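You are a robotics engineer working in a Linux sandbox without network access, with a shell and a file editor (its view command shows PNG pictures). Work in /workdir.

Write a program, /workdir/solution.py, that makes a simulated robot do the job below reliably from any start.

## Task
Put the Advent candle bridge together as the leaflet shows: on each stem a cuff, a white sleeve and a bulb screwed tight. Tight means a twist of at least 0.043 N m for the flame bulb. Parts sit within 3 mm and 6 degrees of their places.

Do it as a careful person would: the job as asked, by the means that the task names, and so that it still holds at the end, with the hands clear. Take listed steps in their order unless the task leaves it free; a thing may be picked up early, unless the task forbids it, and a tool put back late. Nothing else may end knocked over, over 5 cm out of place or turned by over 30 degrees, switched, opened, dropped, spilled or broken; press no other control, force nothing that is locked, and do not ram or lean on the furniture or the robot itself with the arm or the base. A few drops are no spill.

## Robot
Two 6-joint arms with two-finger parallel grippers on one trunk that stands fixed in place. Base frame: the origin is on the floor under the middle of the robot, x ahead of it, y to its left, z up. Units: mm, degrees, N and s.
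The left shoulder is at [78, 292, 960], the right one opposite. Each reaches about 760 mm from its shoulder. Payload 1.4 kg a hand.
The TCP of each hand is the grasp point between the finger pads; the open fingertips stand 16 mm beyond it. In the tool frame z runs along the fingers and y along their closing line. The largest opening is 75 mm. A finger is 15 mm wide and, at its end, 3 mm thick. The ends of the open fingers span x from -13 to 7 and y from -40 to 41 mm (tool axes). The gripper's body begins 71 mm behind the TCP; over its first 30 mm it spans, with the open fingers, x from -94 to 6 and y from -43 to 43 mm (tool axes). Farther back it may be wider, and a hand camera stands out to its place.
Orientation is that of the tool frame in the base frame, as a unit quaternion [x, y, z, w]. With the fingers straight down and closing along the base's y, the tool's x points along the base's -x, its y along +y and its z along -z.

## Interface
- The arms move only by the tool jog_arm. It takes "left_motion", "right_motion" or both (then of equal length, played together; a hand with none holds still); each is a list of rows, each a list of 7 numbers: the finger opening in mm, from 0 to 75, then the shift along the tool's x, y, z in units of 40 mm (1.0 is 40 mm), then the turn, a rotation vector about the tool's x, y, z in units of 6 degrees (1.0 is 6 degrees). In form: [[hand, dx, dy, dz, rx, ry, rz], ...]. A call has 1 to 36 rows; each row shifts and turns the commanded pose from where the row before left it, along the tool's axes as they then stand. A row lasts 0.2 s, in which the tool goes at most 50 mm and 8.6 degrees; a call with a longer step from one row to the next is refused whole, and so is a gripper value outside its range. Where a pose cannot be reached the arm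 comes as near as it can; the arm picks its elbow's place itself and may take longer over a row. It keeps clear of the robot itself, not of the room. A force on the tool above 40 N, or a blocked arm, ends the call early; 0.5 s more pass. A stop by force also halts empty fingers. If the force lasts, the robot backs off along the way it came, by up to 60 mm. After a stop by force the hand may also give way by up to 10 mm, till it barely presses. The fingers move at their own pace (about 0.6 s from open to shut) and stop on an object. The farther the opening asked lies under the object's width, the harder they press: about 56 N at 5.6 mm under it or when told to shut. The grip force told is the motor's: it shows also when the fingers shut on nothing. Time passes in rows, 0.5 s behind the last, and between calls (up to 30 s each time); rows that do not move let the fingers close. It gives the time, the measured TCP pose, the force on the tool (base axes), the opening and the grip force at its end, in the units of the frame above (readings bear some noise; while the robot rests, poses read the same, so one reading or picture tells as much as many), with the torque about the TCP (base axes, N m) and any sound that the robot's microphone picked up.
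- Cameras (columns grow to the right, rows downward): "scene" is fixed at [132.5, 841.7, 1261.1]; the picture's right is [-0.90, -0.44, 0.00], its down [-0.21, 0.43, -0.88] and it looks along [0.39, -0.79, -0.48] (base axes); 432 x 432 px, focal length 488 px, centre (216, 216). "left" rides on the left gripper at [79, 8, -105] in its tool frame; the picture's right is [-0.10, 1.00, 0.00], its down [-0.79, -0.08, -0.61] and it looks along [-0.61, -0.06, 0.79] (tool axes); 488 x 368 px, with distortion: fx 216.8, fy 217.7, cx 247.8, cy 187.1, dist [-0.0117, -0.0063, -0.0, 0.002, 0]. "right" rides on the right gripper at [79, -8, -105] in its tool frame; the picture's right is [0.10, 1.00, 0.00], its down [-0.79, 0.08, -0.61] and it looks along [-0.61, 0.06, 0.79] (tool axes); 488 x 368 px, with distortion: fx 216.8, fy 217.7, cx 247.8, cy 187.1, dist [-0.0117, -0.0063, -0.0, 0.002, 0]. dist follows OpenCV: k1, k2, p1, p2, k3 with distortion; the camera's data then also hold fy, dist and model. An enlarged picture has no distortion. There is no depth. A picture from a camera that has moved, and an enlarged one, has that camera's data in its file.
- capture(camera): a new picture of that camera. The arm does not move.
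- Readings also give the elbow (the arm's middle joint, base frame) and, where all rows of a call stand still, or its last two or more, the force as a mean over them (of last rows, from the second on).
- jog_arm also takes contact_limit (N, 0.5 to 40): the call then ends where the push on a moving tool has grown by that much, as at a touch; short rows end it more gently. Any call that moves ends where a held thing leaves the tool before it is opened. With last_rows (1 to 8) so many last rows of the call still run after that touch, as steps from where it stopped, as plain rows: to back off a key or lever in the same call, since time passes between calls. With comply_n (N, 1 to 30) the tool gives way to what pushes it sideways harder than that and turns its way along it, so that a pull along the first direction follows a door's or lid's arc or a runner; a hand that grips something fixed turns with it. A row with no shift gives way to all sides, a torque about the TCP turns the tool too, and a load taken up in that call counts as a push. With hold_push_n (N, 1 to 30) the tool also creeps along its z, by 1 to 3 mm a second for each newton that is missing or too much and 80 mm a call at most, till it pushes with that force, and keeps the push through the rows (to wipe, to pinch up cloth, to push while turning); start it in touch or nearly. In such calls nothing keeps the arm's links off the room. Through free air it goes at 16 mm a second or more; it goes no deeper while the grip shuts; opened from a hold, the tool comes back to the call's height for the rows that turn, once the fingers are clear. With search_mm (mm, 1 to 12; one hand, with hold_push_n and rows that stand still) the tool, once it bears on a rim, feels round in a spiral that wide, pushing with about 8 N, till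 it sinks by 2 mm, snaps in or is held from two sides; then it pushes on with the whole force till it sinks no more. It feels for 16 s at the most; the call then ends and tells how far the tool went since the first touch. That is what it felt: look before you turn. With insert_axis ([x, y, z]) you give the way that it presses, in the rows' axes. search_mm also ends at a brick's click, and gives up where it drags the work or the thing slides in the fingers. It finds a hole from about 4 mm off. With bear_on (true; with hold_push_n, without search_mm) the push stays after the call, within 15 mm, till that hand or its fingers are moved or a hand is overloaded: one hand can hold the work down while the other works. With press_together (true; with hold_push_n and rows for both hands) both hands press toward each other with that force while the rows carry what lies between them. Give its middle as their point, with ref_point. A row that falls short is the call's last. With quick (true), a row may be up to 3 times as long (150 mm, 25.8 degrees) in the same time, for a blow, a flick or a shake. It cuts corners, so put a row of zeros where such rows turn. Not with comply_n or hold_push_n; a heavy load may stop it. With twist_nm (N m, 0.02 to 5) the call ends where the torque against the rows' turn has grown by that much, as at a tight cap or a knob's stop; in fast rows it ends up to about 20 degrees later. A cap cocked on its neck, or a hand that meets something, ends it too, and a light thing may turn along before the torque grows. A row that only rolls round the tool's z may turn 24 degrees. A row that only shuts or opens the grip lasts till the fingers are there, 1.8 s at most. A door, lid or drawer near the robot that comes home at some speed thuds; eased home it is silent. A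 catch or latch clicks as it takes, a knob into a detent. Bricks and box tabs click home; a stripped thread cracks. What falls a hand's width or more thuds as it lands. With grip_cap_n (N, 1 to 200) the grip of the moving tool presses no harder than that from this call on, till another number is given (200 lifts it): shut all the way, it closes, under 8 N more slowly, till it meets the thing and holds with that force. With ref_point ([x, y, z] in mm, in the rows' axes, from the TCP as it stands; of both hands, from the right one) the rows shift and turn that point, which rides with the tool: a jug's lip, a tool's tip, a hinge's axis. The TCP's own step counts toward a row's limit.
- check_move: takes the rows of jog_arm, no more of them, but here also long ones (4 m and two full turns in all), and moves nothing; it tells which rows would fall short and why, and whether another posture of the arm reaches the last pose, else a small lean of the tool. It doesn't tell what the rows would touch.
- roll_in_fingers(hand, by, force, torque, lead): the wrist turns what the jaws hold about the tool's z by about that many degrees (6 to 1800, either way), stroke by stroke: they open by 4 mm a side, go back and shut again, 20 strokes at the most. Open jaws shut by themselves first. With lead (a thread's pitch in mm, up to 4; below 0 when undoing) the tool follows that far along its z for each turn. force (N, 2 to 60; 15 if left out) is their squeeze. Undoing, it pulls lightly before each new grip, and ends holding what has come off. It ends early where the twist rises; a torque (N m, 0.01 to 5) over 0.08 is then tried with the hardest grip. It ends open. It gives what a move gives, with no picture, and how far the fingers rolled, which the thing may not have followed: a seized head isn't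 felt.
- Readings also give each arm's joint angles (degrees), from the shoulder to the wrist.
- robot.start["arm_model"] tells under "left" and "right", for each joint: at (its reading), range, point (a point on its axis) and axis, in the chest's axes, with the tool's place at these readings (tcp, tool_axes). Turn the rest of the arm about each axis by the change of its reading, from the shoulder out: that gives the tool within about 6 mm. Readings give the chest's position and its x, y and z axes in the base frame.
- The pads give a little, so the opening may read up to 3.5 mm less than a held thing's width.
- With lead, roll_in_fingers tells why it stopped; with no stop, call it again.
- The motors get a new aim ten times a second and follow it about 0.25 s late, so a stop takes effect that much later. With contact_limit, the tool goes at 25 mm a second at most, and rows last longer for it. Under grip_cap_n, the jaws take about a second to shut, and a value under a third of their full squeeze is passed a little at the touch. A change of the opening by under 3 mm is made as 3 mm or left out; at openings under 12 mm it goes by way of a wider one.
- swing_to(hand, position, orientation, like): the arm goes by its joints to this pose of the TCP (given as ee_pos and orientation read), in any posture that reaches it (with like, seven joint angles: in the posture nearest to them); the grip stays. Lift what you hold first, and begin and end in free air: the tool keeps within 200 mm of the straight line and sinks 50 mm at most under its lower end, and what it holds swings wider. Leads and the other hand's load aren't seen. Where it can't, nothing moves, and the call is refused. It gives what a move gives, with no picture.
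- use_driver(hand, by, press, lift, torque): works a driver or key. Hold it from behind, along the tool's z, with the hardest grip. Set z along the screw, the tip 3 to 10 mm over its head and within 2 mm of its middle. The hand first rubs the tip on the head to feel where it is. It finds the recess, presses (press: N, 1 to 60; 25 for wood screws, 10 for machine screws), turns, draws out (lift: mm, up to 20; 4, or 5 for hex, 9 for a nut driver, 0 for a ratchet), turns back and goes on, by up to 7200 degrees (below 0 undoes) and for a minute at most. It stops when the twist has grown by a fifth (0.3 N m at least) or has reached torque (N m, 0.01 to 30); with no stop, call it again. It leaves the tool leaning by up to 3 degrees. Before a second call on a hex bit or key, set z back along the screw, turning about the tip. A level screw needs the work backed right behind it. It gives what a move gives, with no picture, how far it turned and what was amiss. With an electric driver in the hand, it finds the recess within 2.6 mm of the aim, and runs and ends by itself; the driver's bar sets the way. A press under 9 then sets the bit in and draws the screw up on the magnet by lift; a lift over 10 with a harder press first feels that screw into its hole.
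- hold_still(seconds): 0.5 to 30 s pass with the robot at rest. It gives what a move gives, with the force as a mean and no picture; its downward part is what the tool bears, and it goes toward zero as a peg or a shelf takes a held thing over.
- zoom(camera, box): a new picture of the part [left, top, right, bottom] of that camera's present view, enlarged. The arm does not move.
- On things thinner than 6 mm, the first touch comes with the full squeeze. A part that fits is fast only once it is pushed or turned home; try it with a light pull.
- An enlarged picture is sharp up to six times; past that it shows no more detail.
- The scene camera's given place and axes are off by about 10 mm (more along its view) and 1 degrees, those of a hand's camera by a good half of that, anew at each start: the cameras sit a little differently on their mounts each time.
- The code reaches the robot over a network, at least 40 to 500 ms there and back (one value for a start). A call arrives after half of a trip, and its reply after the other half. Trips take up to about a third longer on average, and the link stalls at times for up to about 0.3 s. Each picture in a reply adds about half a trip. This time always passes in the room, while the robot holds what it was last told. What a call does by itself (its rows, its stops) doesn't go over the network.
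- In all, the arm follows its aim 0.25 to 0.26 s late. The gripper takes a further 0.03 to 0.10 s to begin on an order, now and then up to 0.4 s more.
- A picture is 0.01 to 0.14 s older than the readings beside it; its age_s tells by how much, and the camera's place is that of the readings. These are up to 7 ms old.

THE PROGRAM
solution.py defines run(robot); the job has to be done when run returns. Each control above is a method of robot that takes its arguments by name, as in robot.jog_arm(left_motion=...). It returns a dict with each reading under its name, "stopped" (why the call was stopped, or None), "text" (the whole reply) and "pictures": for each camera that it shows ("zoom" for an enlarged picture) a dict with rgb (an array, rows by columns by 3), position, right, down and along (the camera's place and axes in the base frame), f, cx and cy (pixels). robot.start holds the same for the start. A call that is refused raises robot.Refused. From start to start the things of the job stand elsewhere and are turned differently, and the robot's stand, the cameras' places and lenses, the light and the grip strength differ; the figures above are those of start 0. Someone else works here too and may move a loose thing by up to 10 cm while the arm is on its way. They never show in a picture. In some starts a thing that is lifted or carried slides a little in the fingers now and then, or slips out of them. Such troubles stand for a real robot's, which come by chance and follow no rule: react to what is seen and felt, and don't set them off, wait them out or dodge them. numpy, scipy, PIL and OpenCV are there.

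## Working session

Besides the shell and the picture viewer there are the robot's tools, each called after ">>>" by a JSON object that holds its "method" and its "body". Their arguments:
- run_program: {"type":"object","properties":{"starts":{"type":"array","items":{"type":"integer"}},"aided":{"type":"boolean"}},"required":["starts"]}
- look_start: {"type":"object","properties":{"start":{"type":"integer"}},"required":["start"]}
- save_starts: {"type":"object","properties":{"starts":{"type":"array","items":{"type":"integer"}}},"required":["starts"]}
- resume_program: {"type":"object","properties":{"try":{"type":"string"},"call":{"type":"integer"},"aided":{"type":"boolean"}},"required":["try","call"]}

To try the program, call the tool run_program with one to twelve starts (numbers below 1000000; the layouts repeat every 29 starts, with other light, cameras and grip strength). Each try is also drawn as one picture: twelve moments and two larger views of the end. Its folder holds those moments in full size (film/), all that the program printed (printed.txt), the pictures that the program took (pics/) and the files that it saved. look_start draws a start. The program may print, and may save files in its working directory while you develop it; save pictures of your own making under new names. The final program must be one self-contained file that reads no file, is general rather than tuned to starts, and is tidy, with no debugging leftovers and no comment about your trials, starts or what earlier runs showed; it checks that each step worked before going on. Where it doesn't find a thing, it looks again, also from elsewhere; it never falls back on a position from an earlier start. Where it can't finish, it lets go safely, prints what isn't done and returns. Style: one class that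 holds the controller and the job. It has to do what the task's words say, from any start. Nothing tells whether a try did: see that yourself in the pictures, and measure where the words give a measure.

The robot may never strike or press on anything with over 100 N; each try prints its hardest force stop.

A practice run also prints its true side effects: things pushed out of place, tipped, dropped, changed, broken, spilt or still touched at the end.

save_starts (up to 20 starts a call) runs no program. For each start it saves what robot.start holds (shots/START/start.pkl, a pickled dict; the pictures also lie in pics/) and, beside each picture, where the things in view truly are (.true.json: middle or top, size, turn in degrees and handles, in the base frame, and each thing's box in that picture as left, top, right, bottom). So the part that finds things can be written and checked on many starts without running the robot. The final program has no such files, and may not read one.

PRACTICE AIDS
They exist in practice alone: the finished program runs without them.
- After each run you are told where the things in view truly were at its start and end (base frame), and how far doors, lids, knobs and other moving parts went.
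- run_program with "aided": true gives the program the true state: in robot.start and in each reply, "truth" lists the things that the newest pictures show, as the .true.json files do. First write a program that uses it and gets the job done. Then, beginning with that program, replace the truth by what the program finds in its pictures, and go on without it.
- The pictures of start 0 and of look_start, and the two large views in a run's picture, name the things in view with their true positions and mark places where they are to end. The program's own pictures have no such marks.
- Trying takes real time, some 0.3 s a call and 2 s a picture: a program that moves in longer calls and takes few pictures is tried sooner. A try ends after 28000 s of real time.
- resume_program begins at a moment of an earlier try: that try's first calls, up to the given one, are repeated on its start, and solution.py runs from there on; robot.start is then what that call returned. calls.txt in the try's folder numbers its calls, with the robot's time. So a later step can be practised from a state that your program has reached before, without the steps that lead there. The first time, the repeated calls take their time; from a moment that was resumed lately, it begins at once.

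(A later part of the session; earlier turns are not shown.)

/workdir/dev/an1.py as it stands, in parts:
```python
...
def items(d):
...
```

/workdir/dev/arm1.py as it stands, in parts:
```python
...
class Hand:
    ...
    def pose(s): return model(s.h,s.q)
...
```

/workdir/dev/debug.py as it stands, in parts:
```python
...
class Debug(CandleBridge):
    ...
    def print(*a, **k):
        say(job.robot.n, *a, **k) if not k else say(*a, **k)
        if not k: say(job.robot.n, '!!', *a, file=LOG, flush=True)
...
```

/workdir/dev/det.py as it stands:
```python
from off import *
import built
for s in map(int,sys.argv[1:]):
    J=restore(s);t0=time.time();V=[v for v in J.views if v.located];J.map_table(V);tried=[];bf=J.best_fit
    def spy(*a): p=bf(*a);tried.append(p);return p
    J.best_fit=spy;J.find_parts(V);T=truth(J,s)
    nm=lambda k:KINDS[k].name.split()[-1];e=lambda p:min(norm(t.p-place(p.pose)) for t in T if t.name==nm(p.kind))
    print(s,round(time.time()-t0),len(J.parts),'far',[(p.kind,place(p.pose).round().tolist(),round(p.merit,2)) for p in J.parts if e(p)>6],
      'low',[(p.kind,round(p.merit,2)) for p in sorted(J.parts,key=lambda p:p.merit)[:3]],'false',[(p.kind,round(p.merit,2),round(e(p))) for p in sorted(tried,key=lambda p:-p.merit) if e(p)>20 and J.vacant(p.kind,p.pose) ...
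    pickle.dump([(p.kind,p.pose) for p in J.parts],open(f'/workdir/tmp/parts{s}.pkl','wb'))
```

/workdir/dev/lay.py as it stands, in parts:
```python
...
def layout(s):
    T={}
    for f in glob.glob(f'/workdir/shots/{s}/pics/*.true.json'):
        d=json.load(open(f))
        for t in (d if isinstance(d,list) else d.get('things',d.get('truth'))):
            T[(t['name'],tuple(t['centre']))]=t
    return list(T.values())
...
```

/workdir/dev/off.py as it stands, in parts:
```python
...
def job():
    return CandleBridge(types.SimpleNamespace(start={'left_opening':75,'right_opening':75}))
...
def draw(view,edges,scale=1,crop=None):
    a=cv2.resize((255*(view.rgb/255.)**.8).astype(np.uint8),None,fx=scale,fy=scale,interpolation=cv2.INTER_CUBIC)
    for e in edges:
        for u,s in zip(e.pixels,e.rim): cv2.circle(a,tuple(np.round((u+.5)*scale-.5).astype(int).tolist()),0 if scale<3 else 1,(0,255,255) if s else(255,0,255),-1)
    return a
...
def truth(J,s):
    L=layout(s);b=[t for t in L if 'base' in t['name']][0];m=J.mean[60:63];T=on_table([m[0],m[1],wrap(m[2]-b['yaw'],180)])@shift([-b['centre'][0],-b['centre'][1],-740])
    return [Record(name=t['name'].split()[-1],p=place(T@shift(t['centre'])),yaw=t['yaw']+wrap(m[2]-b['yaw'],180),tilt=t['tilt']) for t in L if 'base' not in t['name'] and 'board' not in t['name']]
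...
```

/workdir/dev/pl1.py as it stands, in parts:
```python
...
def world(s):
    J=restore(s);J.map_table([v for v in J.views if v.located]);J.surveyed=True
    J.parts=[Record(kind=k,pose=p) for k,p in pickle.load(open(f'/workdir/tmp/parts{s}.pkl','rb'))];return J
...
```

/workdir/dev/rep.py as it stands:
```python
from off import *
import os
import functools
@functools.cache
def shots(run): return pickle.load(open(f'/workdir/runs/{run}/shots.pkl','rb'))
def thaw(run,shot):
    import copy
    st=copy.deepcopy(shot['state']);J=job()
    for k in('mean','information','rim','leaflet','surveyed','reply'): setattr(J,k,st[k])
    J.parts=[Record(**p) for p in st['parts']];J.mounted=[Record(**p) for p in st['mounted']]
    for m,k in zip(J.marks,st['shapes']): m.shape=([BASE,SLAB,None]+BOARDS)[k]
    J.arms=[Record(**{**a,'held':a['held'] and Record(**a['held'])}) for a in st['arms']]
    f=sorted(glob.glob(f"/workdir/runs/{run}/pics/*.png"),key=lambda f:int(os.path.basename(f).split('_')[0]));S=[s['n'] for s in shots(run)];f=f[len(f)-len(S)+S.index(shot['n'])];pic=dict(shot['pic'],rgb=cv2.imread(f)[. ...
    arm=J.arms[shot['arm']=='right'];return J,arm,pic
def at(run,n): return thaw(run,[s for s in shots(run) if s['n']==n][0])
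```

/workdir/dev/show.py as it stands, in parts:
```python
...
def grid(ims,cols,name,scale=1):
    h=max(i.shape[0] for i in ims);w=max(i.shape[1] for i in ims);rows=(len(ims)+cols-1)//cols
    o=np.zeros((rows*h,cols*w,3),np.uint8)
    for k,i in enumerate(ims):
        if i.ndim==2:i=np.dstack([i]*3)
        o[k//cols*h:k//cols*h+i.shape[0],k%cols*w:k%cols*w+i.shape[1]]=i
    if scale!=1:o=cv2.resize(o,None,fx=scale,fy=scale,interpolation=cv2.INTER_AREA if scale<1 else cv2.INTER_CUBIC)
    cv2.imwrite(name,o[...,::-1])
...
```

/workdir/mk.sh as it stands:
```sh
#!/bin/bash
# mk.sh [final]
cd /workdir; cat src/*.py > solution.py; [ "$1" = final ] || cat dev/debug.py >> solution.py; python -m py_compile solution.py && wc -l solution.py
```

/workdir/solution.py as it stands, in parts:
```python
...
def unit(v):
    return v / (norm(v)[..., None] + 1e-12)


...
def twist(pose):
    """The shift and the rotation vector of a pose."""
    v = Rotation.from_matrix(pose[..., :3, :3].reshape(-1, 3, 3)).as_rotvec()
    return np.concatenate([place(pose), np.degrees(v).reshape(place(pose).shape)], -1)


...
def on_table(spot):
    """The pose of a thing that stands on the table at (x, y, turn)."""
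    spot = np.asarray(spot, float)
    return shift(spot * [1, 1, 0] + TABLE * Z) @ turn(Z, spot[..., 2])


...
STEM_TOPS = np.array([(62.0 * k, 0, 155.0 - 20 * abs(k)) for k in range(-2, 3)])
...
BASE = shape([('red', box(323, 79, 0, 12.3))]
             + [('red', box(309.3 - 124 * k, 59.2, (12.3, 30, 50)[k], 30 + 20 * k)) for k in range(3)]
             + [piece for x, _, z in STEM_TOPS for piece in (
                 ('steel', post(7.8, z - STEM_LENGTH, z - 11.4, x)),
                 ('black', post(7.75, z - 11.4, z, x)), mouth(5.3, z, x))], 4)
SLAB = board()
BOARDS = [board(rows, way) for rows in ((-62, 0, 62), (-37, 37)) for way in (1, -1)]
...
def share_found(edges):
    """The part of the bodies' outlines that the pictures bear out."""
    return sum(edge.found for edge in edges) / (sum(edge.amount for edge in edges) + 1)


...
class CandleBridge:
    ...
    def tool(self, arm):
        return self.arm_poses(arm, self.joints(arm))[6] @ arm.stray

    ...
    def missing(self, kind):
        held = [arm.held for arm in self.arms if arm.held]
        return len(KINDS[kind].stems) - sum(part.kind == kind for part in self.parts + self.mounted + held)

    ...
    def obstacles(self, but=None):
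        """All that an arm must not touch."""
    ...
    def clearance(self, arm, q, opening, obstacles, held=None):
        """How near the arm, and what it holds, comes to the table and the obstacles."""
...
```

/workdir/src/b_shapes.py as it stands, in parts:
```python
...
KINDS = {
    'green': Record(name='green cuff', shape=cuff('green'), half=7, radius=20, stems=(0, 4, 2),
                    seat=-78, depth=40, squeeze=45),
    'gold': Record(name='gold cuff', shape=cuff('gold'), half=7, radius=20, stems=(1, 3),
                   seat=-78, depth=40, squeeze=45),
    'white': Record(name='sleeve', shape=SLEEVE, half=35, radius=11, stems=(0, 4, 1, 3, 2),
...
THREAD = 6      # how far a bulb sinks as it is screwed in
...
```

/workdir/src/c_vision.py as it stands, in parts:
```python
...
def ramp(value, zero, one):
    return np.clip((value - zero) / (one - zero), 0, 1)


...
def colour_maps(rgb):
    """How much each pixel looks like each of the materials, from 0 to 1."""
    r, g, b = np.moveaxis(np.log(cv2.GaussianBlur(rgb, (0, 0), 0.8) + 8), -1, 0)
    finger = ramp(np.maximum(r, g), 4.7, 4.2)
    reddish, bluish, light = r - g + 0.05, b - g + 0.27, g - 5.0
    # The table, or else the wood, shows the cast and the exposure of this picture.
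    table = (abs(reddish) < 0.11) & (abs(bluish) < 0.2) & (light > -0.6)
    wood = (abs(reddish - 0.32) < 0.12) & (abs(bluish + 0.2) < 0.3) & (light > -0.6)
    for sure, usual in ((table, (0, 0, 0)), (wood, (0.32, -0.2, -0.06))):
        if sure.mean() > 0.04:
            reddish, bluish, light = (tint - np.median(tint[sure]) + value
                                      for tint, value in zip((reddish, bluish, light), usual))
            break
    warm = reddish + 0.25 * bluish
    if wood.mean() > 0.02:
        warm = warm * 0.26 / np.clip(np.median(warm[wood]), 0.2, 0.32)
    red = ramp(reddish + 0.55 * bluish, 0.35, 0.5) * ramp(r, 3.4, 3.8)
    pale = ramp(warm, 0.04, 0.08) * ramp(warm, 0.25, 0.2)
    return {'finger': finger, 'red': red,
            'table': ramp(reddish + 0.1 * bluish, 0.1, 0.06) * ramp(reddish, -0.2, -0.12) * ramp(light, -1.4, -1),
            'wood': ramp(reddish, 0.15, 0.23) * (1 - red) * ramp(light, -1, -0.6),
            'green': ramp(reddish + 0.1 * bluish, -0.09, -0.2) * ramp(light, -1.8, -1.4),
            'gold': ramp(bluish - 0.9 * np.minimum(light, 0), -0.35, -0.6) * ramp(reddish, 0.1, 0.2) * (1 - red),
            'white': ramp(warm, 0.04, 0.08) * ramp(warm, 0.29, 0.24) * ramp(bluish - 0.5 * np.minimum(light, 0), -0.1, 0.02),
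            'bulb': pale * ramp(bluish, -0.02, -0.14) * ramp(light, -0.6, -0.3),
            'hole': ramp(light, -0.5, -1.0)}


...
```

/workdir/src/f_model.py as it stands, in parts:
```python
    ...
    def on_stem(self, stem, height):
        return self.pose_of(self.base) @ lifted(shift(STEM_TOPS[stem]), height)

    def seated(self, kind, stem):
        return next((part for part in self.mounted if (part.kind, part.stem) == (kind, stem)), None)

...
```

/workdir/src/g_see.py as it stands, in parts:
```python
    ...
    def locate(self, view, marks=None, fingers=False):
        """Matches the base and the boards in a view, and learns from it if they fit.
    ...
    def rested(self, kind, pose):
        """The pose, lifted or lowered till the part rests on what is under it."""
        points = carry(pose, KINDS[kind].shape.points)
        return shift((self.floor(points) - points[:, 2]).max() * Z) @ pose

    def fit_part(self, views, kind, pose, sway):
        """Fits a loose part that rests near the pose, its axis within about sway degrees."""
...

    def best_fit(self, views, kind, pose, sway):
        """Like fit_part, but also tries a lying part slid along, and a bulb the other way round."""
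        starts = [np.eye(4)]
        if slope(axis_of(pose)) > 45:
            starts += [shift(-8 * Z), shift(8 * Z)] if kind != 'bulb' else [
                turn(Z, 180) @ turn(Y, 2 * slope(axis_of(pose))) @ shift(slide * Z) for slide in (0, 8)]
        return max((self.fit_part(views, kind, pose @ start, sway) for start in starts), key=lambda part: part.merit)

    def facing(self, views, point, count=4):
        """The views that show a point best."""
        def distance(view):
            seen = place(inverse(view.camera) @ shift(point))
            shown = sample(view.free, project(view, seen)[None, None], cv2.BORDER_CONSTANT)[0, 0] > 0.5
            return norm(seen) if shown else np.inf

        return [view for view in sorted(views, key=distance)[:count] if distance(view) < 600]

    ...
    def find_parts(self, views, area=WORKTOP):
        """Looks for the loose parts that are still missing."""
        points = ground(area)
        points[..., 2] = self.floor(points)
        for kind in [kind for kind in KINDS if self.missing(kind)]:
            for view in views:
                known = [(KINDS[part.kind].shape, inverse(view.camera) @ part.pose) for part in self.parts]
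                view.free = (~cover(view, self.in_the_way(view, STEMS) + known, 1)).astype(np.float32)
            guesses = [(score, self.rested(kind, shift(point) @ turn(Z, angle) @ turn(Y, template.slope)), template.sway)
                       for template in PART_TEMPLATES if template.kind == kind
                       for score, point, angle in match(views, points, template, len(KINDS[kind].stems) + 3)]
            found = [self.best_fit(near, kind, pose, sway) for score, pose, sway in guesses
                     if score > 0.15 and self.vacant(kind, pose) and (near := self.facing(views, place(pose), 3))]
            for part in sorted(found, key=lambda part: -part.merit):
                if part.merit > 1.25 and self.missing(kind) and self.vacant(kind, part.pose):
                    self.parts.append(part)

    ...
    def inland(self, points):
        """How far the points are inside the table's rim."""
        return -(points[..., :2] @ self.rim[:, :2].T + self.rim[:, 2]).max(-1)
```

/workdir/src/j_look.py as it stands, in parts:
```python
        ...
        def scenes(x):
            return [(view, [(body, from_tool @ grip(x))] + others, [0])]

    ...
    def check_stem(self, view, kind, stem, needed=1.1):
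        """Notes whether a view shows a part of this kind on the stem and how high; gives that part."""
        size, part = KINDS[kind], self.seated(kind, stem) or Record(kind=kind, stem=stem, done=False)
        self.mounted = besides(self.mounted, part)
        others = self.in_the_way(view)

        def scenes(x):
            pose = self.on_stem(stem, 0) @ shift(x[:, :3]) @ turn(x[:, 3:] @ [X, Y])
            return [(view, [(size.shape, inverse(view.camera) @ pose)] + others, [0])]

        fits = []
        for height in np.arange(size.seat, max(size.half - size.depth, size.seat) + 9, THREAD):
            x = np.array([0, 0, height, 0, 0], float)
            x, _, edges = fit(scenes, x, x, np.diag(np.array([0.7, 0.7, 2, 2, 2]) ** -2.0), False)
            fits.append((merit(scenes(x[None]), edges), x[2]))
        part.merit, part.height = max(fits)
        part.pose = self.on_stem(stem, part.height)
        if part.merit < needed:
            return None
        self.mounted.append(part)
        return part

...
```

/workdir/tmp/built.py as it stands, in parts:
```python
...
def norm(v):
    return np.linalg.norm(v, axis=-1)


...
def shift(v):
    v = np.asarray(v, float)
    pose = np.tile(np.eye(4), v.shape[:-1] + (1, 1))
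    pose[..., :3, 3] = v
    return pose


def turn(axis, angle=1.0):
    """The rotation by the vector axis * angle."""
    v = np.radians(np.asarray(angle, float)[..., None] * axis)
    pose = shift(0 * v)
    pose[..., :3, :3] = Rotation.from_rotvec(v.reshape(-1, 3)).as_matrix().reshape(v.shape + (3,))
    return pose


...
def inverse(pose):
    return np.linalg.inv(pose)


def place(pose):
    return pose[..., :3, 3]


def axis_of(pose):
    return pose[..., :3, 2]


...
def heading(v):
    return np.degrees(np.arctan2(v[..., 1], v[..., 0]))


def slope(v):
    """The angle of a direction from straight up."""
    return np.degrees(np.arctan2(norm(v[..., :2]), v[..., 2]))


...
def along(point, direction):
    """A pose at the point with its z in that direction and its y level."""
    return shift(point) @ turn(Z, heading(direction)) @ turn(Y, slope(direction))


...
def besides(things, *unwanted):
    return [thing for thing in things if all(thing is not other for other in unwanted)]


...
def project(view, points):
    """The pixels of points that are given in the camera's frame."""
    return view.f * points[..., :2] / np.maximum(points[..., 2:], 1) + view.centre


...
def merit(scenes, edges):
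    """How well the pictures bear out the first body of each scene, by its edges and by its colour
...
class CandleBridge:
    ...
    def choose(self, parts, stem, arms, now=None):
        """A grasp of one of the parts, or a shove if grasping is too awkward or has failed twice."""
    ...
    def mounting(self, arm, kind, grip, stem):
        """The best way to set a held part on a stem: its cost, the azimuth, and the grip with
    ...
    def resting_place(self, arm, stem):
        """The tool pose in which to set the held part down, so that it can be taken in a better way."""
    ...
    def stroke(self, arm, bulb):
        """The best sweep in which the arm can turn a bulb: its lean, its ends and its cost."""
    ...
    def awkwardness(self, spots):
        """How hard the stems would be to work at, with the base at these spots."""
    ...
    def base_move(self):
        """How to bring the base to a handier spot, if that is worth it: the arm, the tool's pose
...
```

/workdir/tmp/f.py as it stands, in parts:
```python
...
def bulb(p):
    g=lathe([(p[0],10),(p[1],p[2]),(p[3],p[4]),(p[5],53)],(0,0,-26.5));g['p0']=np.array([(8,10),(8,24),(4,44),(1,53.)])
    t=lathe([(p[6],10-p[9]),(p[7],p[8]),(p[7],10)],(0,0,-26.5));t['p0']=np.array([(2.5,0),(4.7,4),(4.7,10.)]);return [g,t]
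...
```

```bash
cd /workdir/dev && export OMP_NUM_THREADS=1 && cat > t3.py <<'E'
from pl1 import *
J=world(8);T=truth(J,8)
for t in T:
    if min(norm(t.p-place(p.pose)) for p in J.parts)>6:
        print(t, distance([J.leaflet],t.p), J.inland(t.p)); pt=t.p
V=[v for v in J.views if v.located];tried=[];bf=J.best_fit
def spy(*a): p=bf(*a);tried.append(p);return p
J.best_fit=spy;J.find_parts(V);print([(place(p.pose).round(),round(p.merit,2)) for p in tried])
ims=[]
for v in J.facing(V,pt,3):
    u=project(v,place(inverse(v.camera)@shift(pt))).round().astype(int)
    a=np.pad(v.rgb,((50,50),(50,50),(0,0)))[u[1]:u[1]+100,u[0]:u[0]+100].astype(np.uint8);ims.append(cv2.resize(a,None,fx=2.5,fy=2.5,interpolation=cv2.INTER_CUBIC))
grid(ims,3,'/workdir/tmp/a.png')
print(len(truth(J,26)), [t['name'] for t in layout(26)].count('flame bulb'))
E
python t3.py
```

```text
namespace(name='bulb', p=array([ 465.01, -616.62,  755.  ]), yaw=-89.81003049709443, tilt=96) 99.0 182.42741572846603
[(array([ 470., -619.,  756.]), 1.23), (array([ 447., -619.,  756.]), 1.1), (array([ 586., -618.,  756.]), 0.9), (array([ 477., -622.,  756.]), 0.96), (array([ 448., -623.,  756.]), 0.96), (array([ 384., -631.,  756.]), 0.51)]
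14 4
```

View /workdir/tmp/a.png

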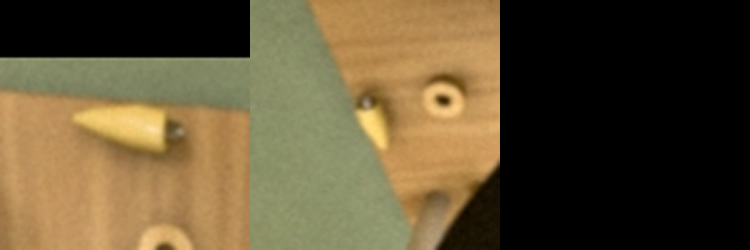

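```bash
cd /workdir/dev && export OMP_NUM_THREADS=1 && cat >> t3.py <<'E'
p=tried[0];print([(round(e.found,1),round(e.amount,1)) for e in p.edges],slope(axis_of(p.pose)),heading(axis_of(p.pose)));ims=[]
for v,e in zip(J.facing(V,place(p.pose),3),p.edges):
    u=project(v,place(inverse(v.camera)@shift(pt))).round().astype(int)
    a=np.pad(draw(v,[e],4),((200,200),(200,200),(0,0)))[4*u[1]+80:4*u[1]+320,4*u[0]+80:4*u[0]+320];ims.append(a)
    ims.append(cv2.resize(np.pad(255*v.colours['bulb'],50)[u[1]+20:u[1]+80,u[0]+20:u[0]+80].astype(np.uint8),None,fx=4,fy=4))
grid(ims,4,'/workdir/tmp/a.png')
E
python t3.py | tail -1
```

```text
[(12.6, 26.4), (6.2, 13.7)] 98.89191580944436 -13.703214005742353
```

View /workdir/tmp/a.png

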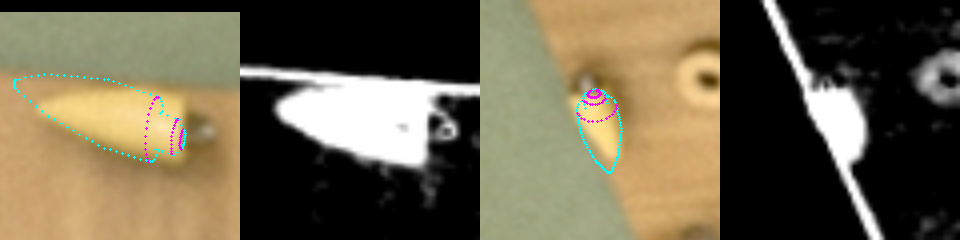

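```bash
cd /workdir && python - <<'E'
def sub(f,a,b,n=1):
    s=open(f).read(); assert s.count(a)>=1,(f,a); open(f,'w').write(s.replace(a,b) if n==0 else s.replace(a,b,n))
def between(f,a,b,new):
    s=open(f).read(); i=s.index(a); j=s.index(b,i) if b else len(s); open(f,'w').write(s[:i]+new+s[j:])
sub('src/c_vision.py',"""    pale = ramp(warm, 0.04, 0.08) * ramp(warm, 0.25, 0.2)
""","""    pale = ramp(warm, 0.04, 0.08) * ramp(warm, 0.25, 0.2) * ramp(bluish, -0.02, -0.14) * ramp(light, -0.6, -0.3)
""")
sub('src/c_vision.py',"""'bulb': pale * ramp(bluish, -0.02, -0.14) * ramp(light, -0.6, -0.3),""","""'bulb': cv2.morphologyEx(pale, cv2.MORPH_OPEN, cv2.getStructuringElement(cv2.MORPH_ELLIPSE, (5, 5))),""")
between('src/g_see.py','    def best_fit','    def facing','''    def best_fit(self, views, kind, pose, sway):
        """Like fit_part, but a lying part that fits poorly is also tried slid, swung and reversed."""
        best = self.fit_part(views, kind, pose, sway)
        if slope(axis_of(pose)) > 45:
            reverse = turn(Z, 180) @ turn(Y, 2 * slope(axis_of(pose)))
            starts = [pose @ reverse @ shift(slide * Z) for slide in (0, 8)] if kind == 'bulb' else []
            starts += [pose @ shift(slide * Z) @ turn(X, swing) for slide, swing in product((-8, 8), (0, -14, 14))]
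            for start in starts:
                if 0.7 < best.merit < 1.9:
                    best = max(best, self.fit_part(views, kind, start, sway), key=lambda part: part.merit)
        return best

''')
sub('src/g_see.py','part.merit > 1.25','part.merit > 1.4')
E
cd dev; export OMP_NUM_THREADS=1; (python det.py 0 1 4 7 8 11 > ../tmp/o1 2>&1 & sleep 1; python det.py 12 18 19 22 24 26 > ../tmp/o2 2>&1; wait); cat ../tmp/o1 ../tmp/o2
```

```text
0 11 15 far [] low [('white', 1.65), ('bulb', 1.82), ('white', 1.83)] false [('white', 1.31, 138), ('white', 1.07, 219)]
1 11 15 far [] low [('white', 1.74), ('white', 1.75), ('white', 1.8)] false [('white', 1.22, 313), ('white', 1.21, 164)]
4 11 15 far [] low [('white', 1.77), ('white', 1.78), ('gold', 1.84)] false []
7 9 15 far [] low [('white', 1.59), ('white', 1.61), ('gold', 1.75)] false [('white', 0.41, 165), ('white', 0.26, 145)]
8 10 15 far [] low [('white', 1.67), ('bulb', 1.69), ('white', 1.72)] false [('white', 0.37, 180), ('white', 0.11, 184)]
11 10 15 far [] low [('white', 1.77), ('white', 1.81), ('bulb', 1.84)] false [('white', 0.32, 269), ('white', 0.29, 244)]
12 10 15 far [] low [('white', 1.64), ('white', 1.71), ('white', 1.86)] false [('white', 1.46, 303), ('white', 1.19, 209)]
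18 10 15 far [] low [('white', 1.66), ('gold', 1.68), ('white', 1.72)] false [('white', 1.15, 339), ('white', 0.08, 197)]
19 9 15 far [] low [('gold', 1.74), ('white', 1.75), ('white', 1.83)] false [('white', 1.26, 137), ('white', 0.11, 277)]
22 9 15 far [] low [('white', 1.59), ('white', 1.72), ('bulb', 1.74)] false [('white', 0.38, 245), ('white', 0.34, 255)]
24 9 15 far [] low [('white', 1.73), ('white', 1.9), ('gold', 1.94)] false [('white', 0.32, 237), ('white', 0.28, 271)]
26 9 15 far [('bulb', [623.0, 131.0, 749.0], 1.93)] low [('white', 1.63), ('white', 1.87), ('bulb', 1.93)] false [('white', 0.47, 179), ('white', 0.43, 107)]
```

```bash
cd /workdir/dev && export OMP_NUM_THREADS=1 && cat > pl3.py <<'E'
from pl1 import *
def dry(J,s):
    J.reply={'left_opening':30,'right_opening':30};t=time.time();here=J.mean[60:63].copy();out=[]
    for kind in KINDS:
        o=[]
        for _ in range(2*(kind!='bulb')):
            m=J.base_move()
            if not m: break
            o.append('BASE %.1f>%.1f %s'%(J.awkwardness(J.mean[60:63]),J.awkwardness(m[2]),m[2].round().astype(int)));J.mean[60:63]=m[2]
            for p in J.mounted: p.pose=J.on_stem(p.stem,p.height)
        for stem in KINDS[kind].stems:
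            txt=''
            for _ in range(6):
                g=J.choose([p for p in J.parts if p.kind==kind],stem,J.arms)
                if g.cost==np.inf: txt+='NONE';break
                txt+='%s%.0f'%(g.arm.name[0],g.cost)
                if g.push is not None: g.part.pose=J.rested(kind,g.moved);txt+='PUSH>';continue
                J.parts=besides(J.parts,g.part);w=J.mounting(g.arm,kind,g.grip,stem)
                if w.cost<=12: break
                g.arm.held=Record(kind=kind,grip=g.grip);P=J.resting_place(g.arm,stem);g.arm.held=None
                if P is None: txt+='>NOROOM';break
                P=P@g.grip;J.parts.append(Record(kind=kind,pose=along(place(P),axis_of(P))));txt+='>'
            h=KINDS[kind].seat;part=Record(kind=kind,stem=stem,height=h,pose=J.on_stem(stem,h));J.mounted.append(part)
            if kind=='bulb':
                a=axis_of(w.grip);k=min((J.stroke(a_,part) for a_ in J.arms),key=lambda w:w.cost);txt+='/%d[%d,%d]'%(np.degrees(np.arctan2(-a[0],-a[2])),k.lean,k.first-k.last)
            o.append(txt)
        out.append(' '.join(o))
    print(s,'%ds'%(time.time()-t),' | '.join(out),flush=True)
if __name__=='__main__':
  for s in map(int,sys.argv[1:]) if sys.argv[1:] else STARTS: dry(world(s),s)
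E
(python pl3.py 0 1 4 7 8 11 > ../tmp/o1 2>&1 & sleep 1; python pl3.py 12 18 19 22 24 26 > ../tmp/o2 2>&1; wait); cat ../tmp/o1 ../tmp/o2
```

```text
0 26s BASE 6.9>0.1 [405  19 100] r1 l2 r3 | r2 l3 | r1 l1 l1 r1 l1 | r1/67[0,150] l2/66[0,150] r2/-54[0,150] l6/-52[0,150] l3PUSH>l4/90[20,120]
1 45s BASE 8.3>0.4 [435  52  80] r1 l1 l2 | r2 l3 | r1 l1 r1 l1 l1 | l1/79[0,150] r4/62[0,150] l10>r1/65[15,130] r10>r1/80[0,150] l3PUSH>l10>r1/65[20,130]
4 39s BASE 4.6>0.4 [420  85  61] r2 l2 l3 | r2 l3 | r1 l1 l1 r1 l2 | l1/-48[0,150] r1/83[0,150] l2/74[10,150] r2/87[10,150] l10>r1/64[10,150]
7 41s BASE 5.8>1.6 [ 435 -196   72] r1 r2 r4 | r2 l2 | r1 r1 r1 l1 l2 | l1/76[0,150] r1/60[10,150] r2/-55[0,150] l3/-71[0,150] l10>l1/90[0,150]
8 44s BASE 5.1>0.9 [ 390 -187   99] r2 r2 r2 | r2 l2 | r1 l1 l1 r1 l4 | r1/-47[0,150] l2/76[0,150] r8/75[0,150] l10>l1/75[0,150] r10>r1/60[0,150]
11 37s BASE 4.5>0.8 [405  81 111] r2 l2 l3 | r2 l2 | r1 l1 l1 l1 r2 | l1/59[10,150] r1/56[0,150] l1/70[15,130] l4/-53[0,150] r7/91[10,150]
12 42s BASE 7.2>0.3 [420  73  58] l1 l3 r3 | l2 l4 | l1 l1 l1 r1 r1 | l2/-50[0,150] r2/92[10,150] r2/-59[10,150] l10>r1/90[10,150] l11>r1/75[15,140]
18 19s BASE 7.2>0.0 [375  33  89] r1 l2 l3 | r2 l2 | r1 l1 l1 r1 l1 | r2/78[0,150] l2/-47[0,150] l2/-57[0,150] r4/82[0,150] l8/-45[10,150]
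19 59s BASE 7.3>0.4 [390  80 102] r2 l2 l2 | l1 r3 | r1 l1 r1 l2 l2 | l1/58[0,150] r1/75[0,150] l2/81[10,150] r2/71[0,150] l6/83[0,150]
22 36s r2 l3 l3 | r2 l2 | BASE 2.6>0.4 [420  94  62] r1 l1 l1 l1 r1 | l2/-50[0,150] l2/82[0,150] r2/-59[10,150] r10>l1/60[10,150] l12>r1/85[15,130]
24 54s BASE 5.3>0.2 [405  21 111] l2 l2 r3 | r2 l2 | r1 l1 l1 l1 r1 | r1/78[10,150] l2/-48[0,150] l2/-48[20,130] r3/-57[0,150] l3/87[15,130]
26 55s BASE 4.3>0.3 [420 -43 114] r1 l2 l3 | r1 l1 | r1 l1 r1 l1 l1 | l1/60[10,150] l8/88[0,150] r10>l1/80[20,130] l10>r1/65[0,150] r5PUSH>r7/-49[25,120]
```

```bash
cd /workdir && cat > dev/debug.py <<'E'


# ---- development wrapper (not part of the final program)
import pickle, time, copy, traceback
np.set_printoptions(precision=1, suppress=True, linewidth=220, legacy='1.25')
cv2.setNumThreads(1)
LOG = open('log.txt', 'w'); SHOTS = []


class Counter:
    def __init__(s, robot): s.r = robot; s.n = 0; s.start = robot.start; s.Refused = robot.Refused; s.truth = {}; s.last = robot.start
    def __getattr__(s, name):
        def call(**kw):
            s.n += 1; r = getattr(s.r, name)(**kw); s.last = r
            for l in r['text'].split('\n'):
                if 'heard' in l: print(s.n, 'SOUND', l[:150], file=LOG)
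            return r
        return call


def lean_of(grip):
    a = axis_of(grip); return np.degrees(np.arctan2(-a[0], -a[2]))


class Debug(CandleBridge):
    def say(s, *a): print(s.robot.n, *a, file=LOG, flush=True)
    def things(s, name): return [t for t in s.robot.last.get('truth', []) if name in t['name']]
    def true_rel(s, kind, stem):
        """truth of the nearest part of this kind, from the stem's top, in world axes"""
        b = s.things('base'); P = s.things(KINDS[kind].name.split()[-1])
        if not b or not P: return None
        b = b[0]; yaw = b['yaw'] + 180 * round((s.mean[62] - b['yaw']) / 180)
        top = place(on_table([*b['centre'][:2], yaw]) @ shift(STEM_TOPS[stem])); t = min(P, key=lambda t: norm((t['centre'] - top) * [1, 1, .2]))
        return '%s t%d' % (t['centre'] - top, t['tilt'])
    def state(s):
        c = lambda p: {k: v for k, v in vars(p).items() if k != 'edges'}
        return copy.deepcopy(dict(mean=s.mean, information=s.information.astype(np.float32 if 0 else np.float64), parts=[c(p) for p in s.parts], mounted=[c(p) for p in s.mounted], rim=s.rim, leaflet=s.leaflet, base_lost=s.base_lost, task=s.task, misses=s.misses,
            shapes=[[i for i, b in enumerate([BASE, SLAB, None] + BOARDS) if b is m.shape][0] for m in s.marks],
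            arms=[{**vars(a), 'held': a.held and c(a.held)} for a in s.arms], reply={k: v for k, v in s.reply.items() if k not in ('pictures', 'text')}))
    def view_from(s, arm, picture):
        SHOTS.append(dict(n=s.robot.n, arm=arm.name, state=s.state(), pic={k: v for k, v in picture.items() if k != 'rgb'}, why=[f.name for f in traceback.extract_stack()[-9:-2]]))
        return super().view_from(arm, picture)
    def look(s, arm):
        v = super().look(arm); E = getattr(v, 'edges', [])
        s.say('    look', int(v.located), round(share_found(E), 2), int(sum(e.amount for e in E)), 'stray', twist(arm.stray)[:3], 'base', s.mean[60:63], *(['MOVED', [m.slots.start for m in v.moved]] if v.moved else [])); return v
    def fit_held(s, view):
        super().fit_held(view); h = view.arm.held
        s.say('    held', round(share_found(h.edges), 2), place(h.grip), 'lean %.1f side %.1f' % (lean_of(h.grip), np.degrees(axis_of(h.grip)[1])), 'taken', place(h.taken), '%.1f' % lean_of(h.taken), 'o', s.reply[view.arm.name + '_opening'])
    def survey(s):
        super().survey(); s.say('SURVEY', s.mean[60:], len(s.parts), [(p.kind, place(p.pose).round().astype(int).tolist(), round(p.merit, 2)) for p in s.parts])
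    def base_move(s):
        m = super().base_move(); s.say('BASE', round(s.awkwardness(s.mean[60:63]), 1), m and (m[0].name, m[2], round(s.awkwardness(m[2]), 1))); return m
    def choose(s, parts, stem, arms, now=None):
        g = super().choose(parts, stem, arms, now)
        s.say('  choose', stem, round(g.cost, 1), *((g.arm.name, g.part.kind, place(g.part.pose), 'slope %d head %d' % (slope(axis_of(g.part.pose)), heading(axis_of(g.part.pose))), 'az %d lean %d open %d' % (heading(g.pose[:3, 1]) - 90, np.degrees(np.arcsin(-g.pose[2, 0])), g.opening), '' if g.push is None else f'PUSH {g.push}') if g.cost < np.inf else ())); return g
    def route(s, arm, start, goal):
        p = super().route(arm, start, goal); c = s.clearance(arm, p, s.reply[arm.name + '_opening'], s.obstacles(), arm.held)
        if c.min() < min(5, c[0] - 1, c[-1] - 1): s.say('TIGHT ROUTE', c[0], c.min(), c[-1])
        return p
    def mount(s, arm, stem, way):
        s.say('MOUNT', arm.held.kind, stem, arm.name, 'az', way.azimuth, 'lean %d' % lean_of(way.grip), 'cost', round(way.cost, 1)); super().mount(arm, stem, way)
    def insert(s, arm, stem, touching):
        s.socket = ''; ok = super().insert(arm, stem, touching); k = arm.held.kind
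        s.say('  INSERT', k, 'lean %d' % lean_of(arm.held.grip), ok, 'tool', place(s.tool(arm)) - place(touching), s.socket, 'true', s.true_rel(k, stem), 'Fz', s.reply[arm.name + '_force'][2]); return ok
    def watch(s, arm, closely=False):
        s.view = super().watch(arm, closely); return s.view
    def in_socket(s, arm, stem):
        ok = super().in_socket(arm, stem); v = s.view; p = place(v.tool @ arm.held.grip @ shift(-12 * Z)); m = p - place(s.on_stem(stem, 11)); u = unit(p - place(v.camera))
        s.socket = 'miss %s across %.1f along %.1f' % (m, norm(np.cross(m, u)), m @ u); return ok
    def settle(s, arm, pose, tolerance=1.4):
        super().settle(arm, pose, tolerance); e = place(s.tool(arm)) - place(pose)
        if norm(e) > tolerance: s.say('    unsettled', e)
    def set_down(s, arm, stem): s.say('SET DOWN'); super().set_down(arm, stem); s.say('  at', place(s.parts[-1].pose))
    def check_stem(s, view, kind, stem, needed=1.1):
        p = super().check_stem(view, kind, stem, 0 * needed - 9)
        s.say('  SEEN', kind, stem, 'h %.1f merit %.2f' % (p.height, p.merit), 'true', s.true_rel(kind, stem))
        if p.merit < needed: s.mounted = besides(s.mounted, p); return None
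        return p
    def screw(s, bulb):
        s.say('SCREW', bulb.stem)
        try: super().screw(bulb)
        finally: s.say('  TWISTS', getattr(bulb, 'twists', None), bulb.done)
    def press(s, part): s.say('PRESS', part.kind, part.stem); super().press(part)
    def stroke(s, arm, bulb):
        w = super().stroke(arm, bulb); s.say('    stroke', arm.name, w.lean, w.first, w.last, round(w.cost, 1)); return w
    def recover(s): s.say('RECOVER'); super().recover(); s.say('  missing', [s.missing(k) for k in KINDS], s.base_lost)
    def verdict(s):
        r = s.robot.capture(camera='scene'); T = r.get('truth')
        if not T: return ''
        b = s.things('base')[0]; out = []
        for kind in ('green', 'white', 'bulb'):
            for stem in range(5):
                top = place(on_table([*b['centre'][:2], b['yaw']]) @ shift(STEM_TOPS[stem])) + KINDS[kind].seat * Z
                if not any(norm(t['centre'] - top) < 3 and min(t['tilt'], 180 - t['tilt']) < 4 for t in s.things(KINDS[kind].name.split()[-1])): out.append((kind, stem))
        return f'AMISS {out}' if out else 'ALL SEATED'


def run(robot):
    global print
    say = print; job = Debug(Counter(robot)); t0 = time.time(); c0 = time.process_time(); count = [0]
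    def print(*a, **k):
        if k: return say(*a, **k)
        count[0] += 1
        if count[0] < 6 or 'Not' in a[0]: say(job.robot.n, *a[1:] if 'Try' in a[0] else a)
        say(job.robot.n, '!!', *a, file=LOG, flush=True)
        if sys.exc_info()[0] not in (None, RuntimeError): traceback.print_exc(file=LOG)
    import sys
    try: job.run(); say(job.verdict())
    finally:
        pickle.dump(SHOTS, open('shots.pkl', 'wb')); say('calls', job.robot.n, 'mishaps', count[0], 'wall', int(time.time() - t0), 'cpu', int(time.process_time() - c0))
E
sed -i "s/for k in('mean','information','rim','leaflet','surveyed','reply'): setattr(J,k,st\[k\])/J.base_lost=False\n    for k in set(st)-{'parts','mounted','shapes','arms'}: setattr(J,k,st[k])/" dev/rep.py
./mk.sh && python -m pyflakes solution.py 2>/dev/null | head; sed -n '/def search/,/def review/p' src/j_look.py | head -5
```

```text
1868 solution.py
    def search(self, point):
        """Looks again from one place after another, nearest to a point first, till nothing is missing."""
        outlooks = [(arm, tool_at([x, y * arm.side, z + 30], azimuth * arm.side, lean))
                    for arm in self.arms for x, y, z, azimuth, lean in SURVEY]
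        outlooks.sort(key=lambda outlook: norm(place(outlook[1] @ shift([-60, 0, 200])) - point))
```

```bash
cd /workdir && cat > dev/lint.py <<'E'
import ast,sys,builtins,symtable,re
src=open(sys.argv[1]).read();top=symtable.symtable(src,'s','exec');G={s.get_name() for s in top.get_symbols() if s.is_assigned() or s.is_imported() or s.is_namespace()};used=set()
def walk(t):
    for s in t.get_symbols():
        if s.is_referenced() and (s.is_global() or t is top):
            used.add(s.get_name())
            if s.get_name() not in G and not hasattr(builtins,s.get_name()): print('undefined',s.get_name(),t.get_name())
        if t.get_type()=='function' and s.is_local() and not s.is_referenced() and s.get_name() not in('_','self','.0') and not any(s.get_name() in c.get_frees() for c in t.get_children() if c.get_type()=='function'): print('unused local',s.get_name(),t.get_name())
    for c in t.get_children(): walk(c)
walk(top);print('unused globals',G-used-{'run'})
tree=ast.parse(src);C=[n for n in tree.body if isinstance(n,ast.ClassDef)][0];M={n.name for n in C.body if isinstance(n,ast.FunctionDef)}
A=[n for n in ast.walk(C) if isinstance(n,ast.Attribute) and isinstance(n.value,ast.Name) and n.value.id=='self']
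S={n.attr for n in A if isinstance(n.ctx,ast.Store)};L={n.attr for n in A if isinstance(n.ctx,ast.Load)}
print('unknown attrs',L-M-S,'unused',(M|S)-L-{'__init__','run'});print('long',[i+1 for i,l in enumerate(src.split('\n')) if len(l)>120])
E
cat src/*.py > tmp/clean.py; python dev/lint.py tmp/clean.py; cd dev; export OMP_NUM_THREADS=1; cat > t4.py <<'E'
from rep import *
for run in ('020_start0',):
  for s in shots(run):
    if s['why'][-3:]==['mount','look','look'] or 'screw' in s['why']:
        J,arm,pic=thaw(run,s)
        if arm.held or s['n']>800: continue
        v=J.view_from(arm,pic);J.locate(v);T=place(v.tool);stem=int(np.argmin([norm((place(J.on_stem(k,0))-T)[:2]) for k in range(5)]))
        have=[p.kind for p in J.mounted if p.stem==stem];kind='bulb' if 'white' in have else 'white' if have else ('green','gold')[stem%2];t=time.time()
        p=J.check_stem(v,kind,stem,-9);o=(round(p.merit,2),round(p.height,1));J.mounted=besides(J.mounted,p)
        other=(stem+2)%5 if kind!='gold' else 4-stem;q=None if J.seated(kind,other) else J.check_stem(v,kind,other,-9)
        print(s['n'],kind,stem,o,'absent',q and (round(q.merit,2),round(q.height,1)),round(time.time()-t,1))
E
python t4.py
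```

```text
unused local unwanted besides
unused local x lathe
unused local y lathe
unused local angles lathe
unused local way board
unused local side finger
unused local spread fit
unused local views match
unused local pose blocks_of
unused local mount arm_poses
unused local from_world scenes
unused local x scenes
unused local near fit_part
unused local moved scenes
unused local reverse best_fit
unused local near find_parts
unused local opening clearance
unused globals {'finger', '_', 'STEM_LENGTH', 'side'}
unknown attrs set() unused set()
long [473, 934, 958, 962, 964, 965, 998, 1166, 1209, 1628]
115 green 0 (2.05, -78.0) absent (0.0, -30.0) 0.1
146 green 4 (2.05, -78.1) absent (0.0, -30.0) 0.2
174 green 2 (1.77, -77.8) absent None 0.1
207 gold 1 (1.64, -71.3) absent (0.54, -73.4) 0.3
242 gold 3 (1.76, -78.0) absent None 0.1
276 white 0 (1.78, -34.1) absent (0.77, 1.2) 0.2
312 white 4 (1.87, -32.7) absent (0.8, -6.0) 0.2
382 white 1 (1.72, -36.0) absent (0.0, 0.0) 0.2
451 white 3 (1.48, -36.2) absent None 0.1
518 white 2 (1.62, -35.4) absent None 0.2
551 bulb 0 (1.77, 22.7) absent (0.66, 22.7) 0.1
554 bulb 0 (2.27, 23.0) absent (0.0, 29.0) 0.1
597 bulb 0 (2.09, 17.6) absent (0.0, 29.0) 0.1
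629 bulb 4 (0.8, 21.7) absent (0.0, 29.0) 0.1
632 bulb 4 (0.73, 16.1) absent (0.0, 29.0) 0.1
643 bulb 4 (0.77, 29.6) absent (0.0, 29.0) 0.1
654 bulb 4 (0.95, 15.9) absent (0.0, 29.0) 0.1
665 bulb 4 (0.87, 16.2) absent (0.0, 29.0) 0.1
672 bulb 4 (0.9, 15.4) absent (0.0, 29.0) 0.1
683 bulb 4 (0.74, 16.1) absent (0.0, 29.0) 0.1
694 bulb 4 (0.89, 16.3) absent (0.0, 29.0) 0.1
702 bulb 4 (0.8, 16.4) absent (0.0, 29.0) 0.1
742 bulb 1 (2.0, 28.6) absent (0.63, 22.9) 0.1
744 bulb 1 (1.81, 23.2) absent (1.0, 16.8) 0.1
791 bulb 1 (1.56, 17.5) absent (0.83, 16.9) 0.1
```

```bash
cd /workdir && python - <<'E'
def sub(f,a,b,n=1):
    s=open(f).read(); assert s.count(a)>=1,(f,a); open(f,'w').write(s.replace(a,b) if n==0 else s.replace(a,b,n))
l='src/j_look.py'
sub(l,'np.arange(size.seat, max(size.half - size.depth, size.seat) + 9, THREAD)','np.arange(size.seat, size.half - size.depth + 3, THREAD)')
sub(l,'''            fits.append((merit(scenes(x[None]), edges), x[2]))
        part.merit, part.height = max(fits)
''','''            fits.append((merit(scenes(x[None]), edges), x[2]))
        part.merit, part.height = fits[0] if kind != 'bulb' and fits[0][0] > max(fits)[0] - 0.3 else max(fits)
''')
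sub(l,'needed=1.1','needed=1.2'); sub('dev/debug.py','needed=1.1','needed=1.2')
E
cd dev; export OMP_NUM_THREADS=1; python t4.py | awk '{printf "%s %s %s%s; ",$1,$2,$4,$5}'; cd ..; ./mk.sh
```

```text
115 green (2.05,-78.0); 146 green (2.05,-78.1); 174 green (1.77,-77.8); 207 gold (1.61,-77.6); 242 gold (1.76,-78.0); 276 white (1.77,-36.6); 312 white (1.81,-36.3); 382 white (1.72,-36.0); 451 white (1.48,-36.2); 518 white (1.62,-35.4); 551 bulb (1.77,22.7); 554 bulb (2.27,23.0); 597 bulb (2.09,17.6); 629 bulb (0.8,21.7); 632 bulb (0.73,16.1); 643 bulb (0.77,16.2); 654 bulb (0.95,15.9); 665 bulb (0.87,16.2); 672 bulb (0.9,15.4); 683 bulb (0.74,16.1); 694 bulb (0.89,16.3); 702 bulb (0.8,16.4); 742 bulb (1.92,17.9); 744 bulb (1.81,23.2); 791 bulb (1.56,17.5); 1868 solution.py
```

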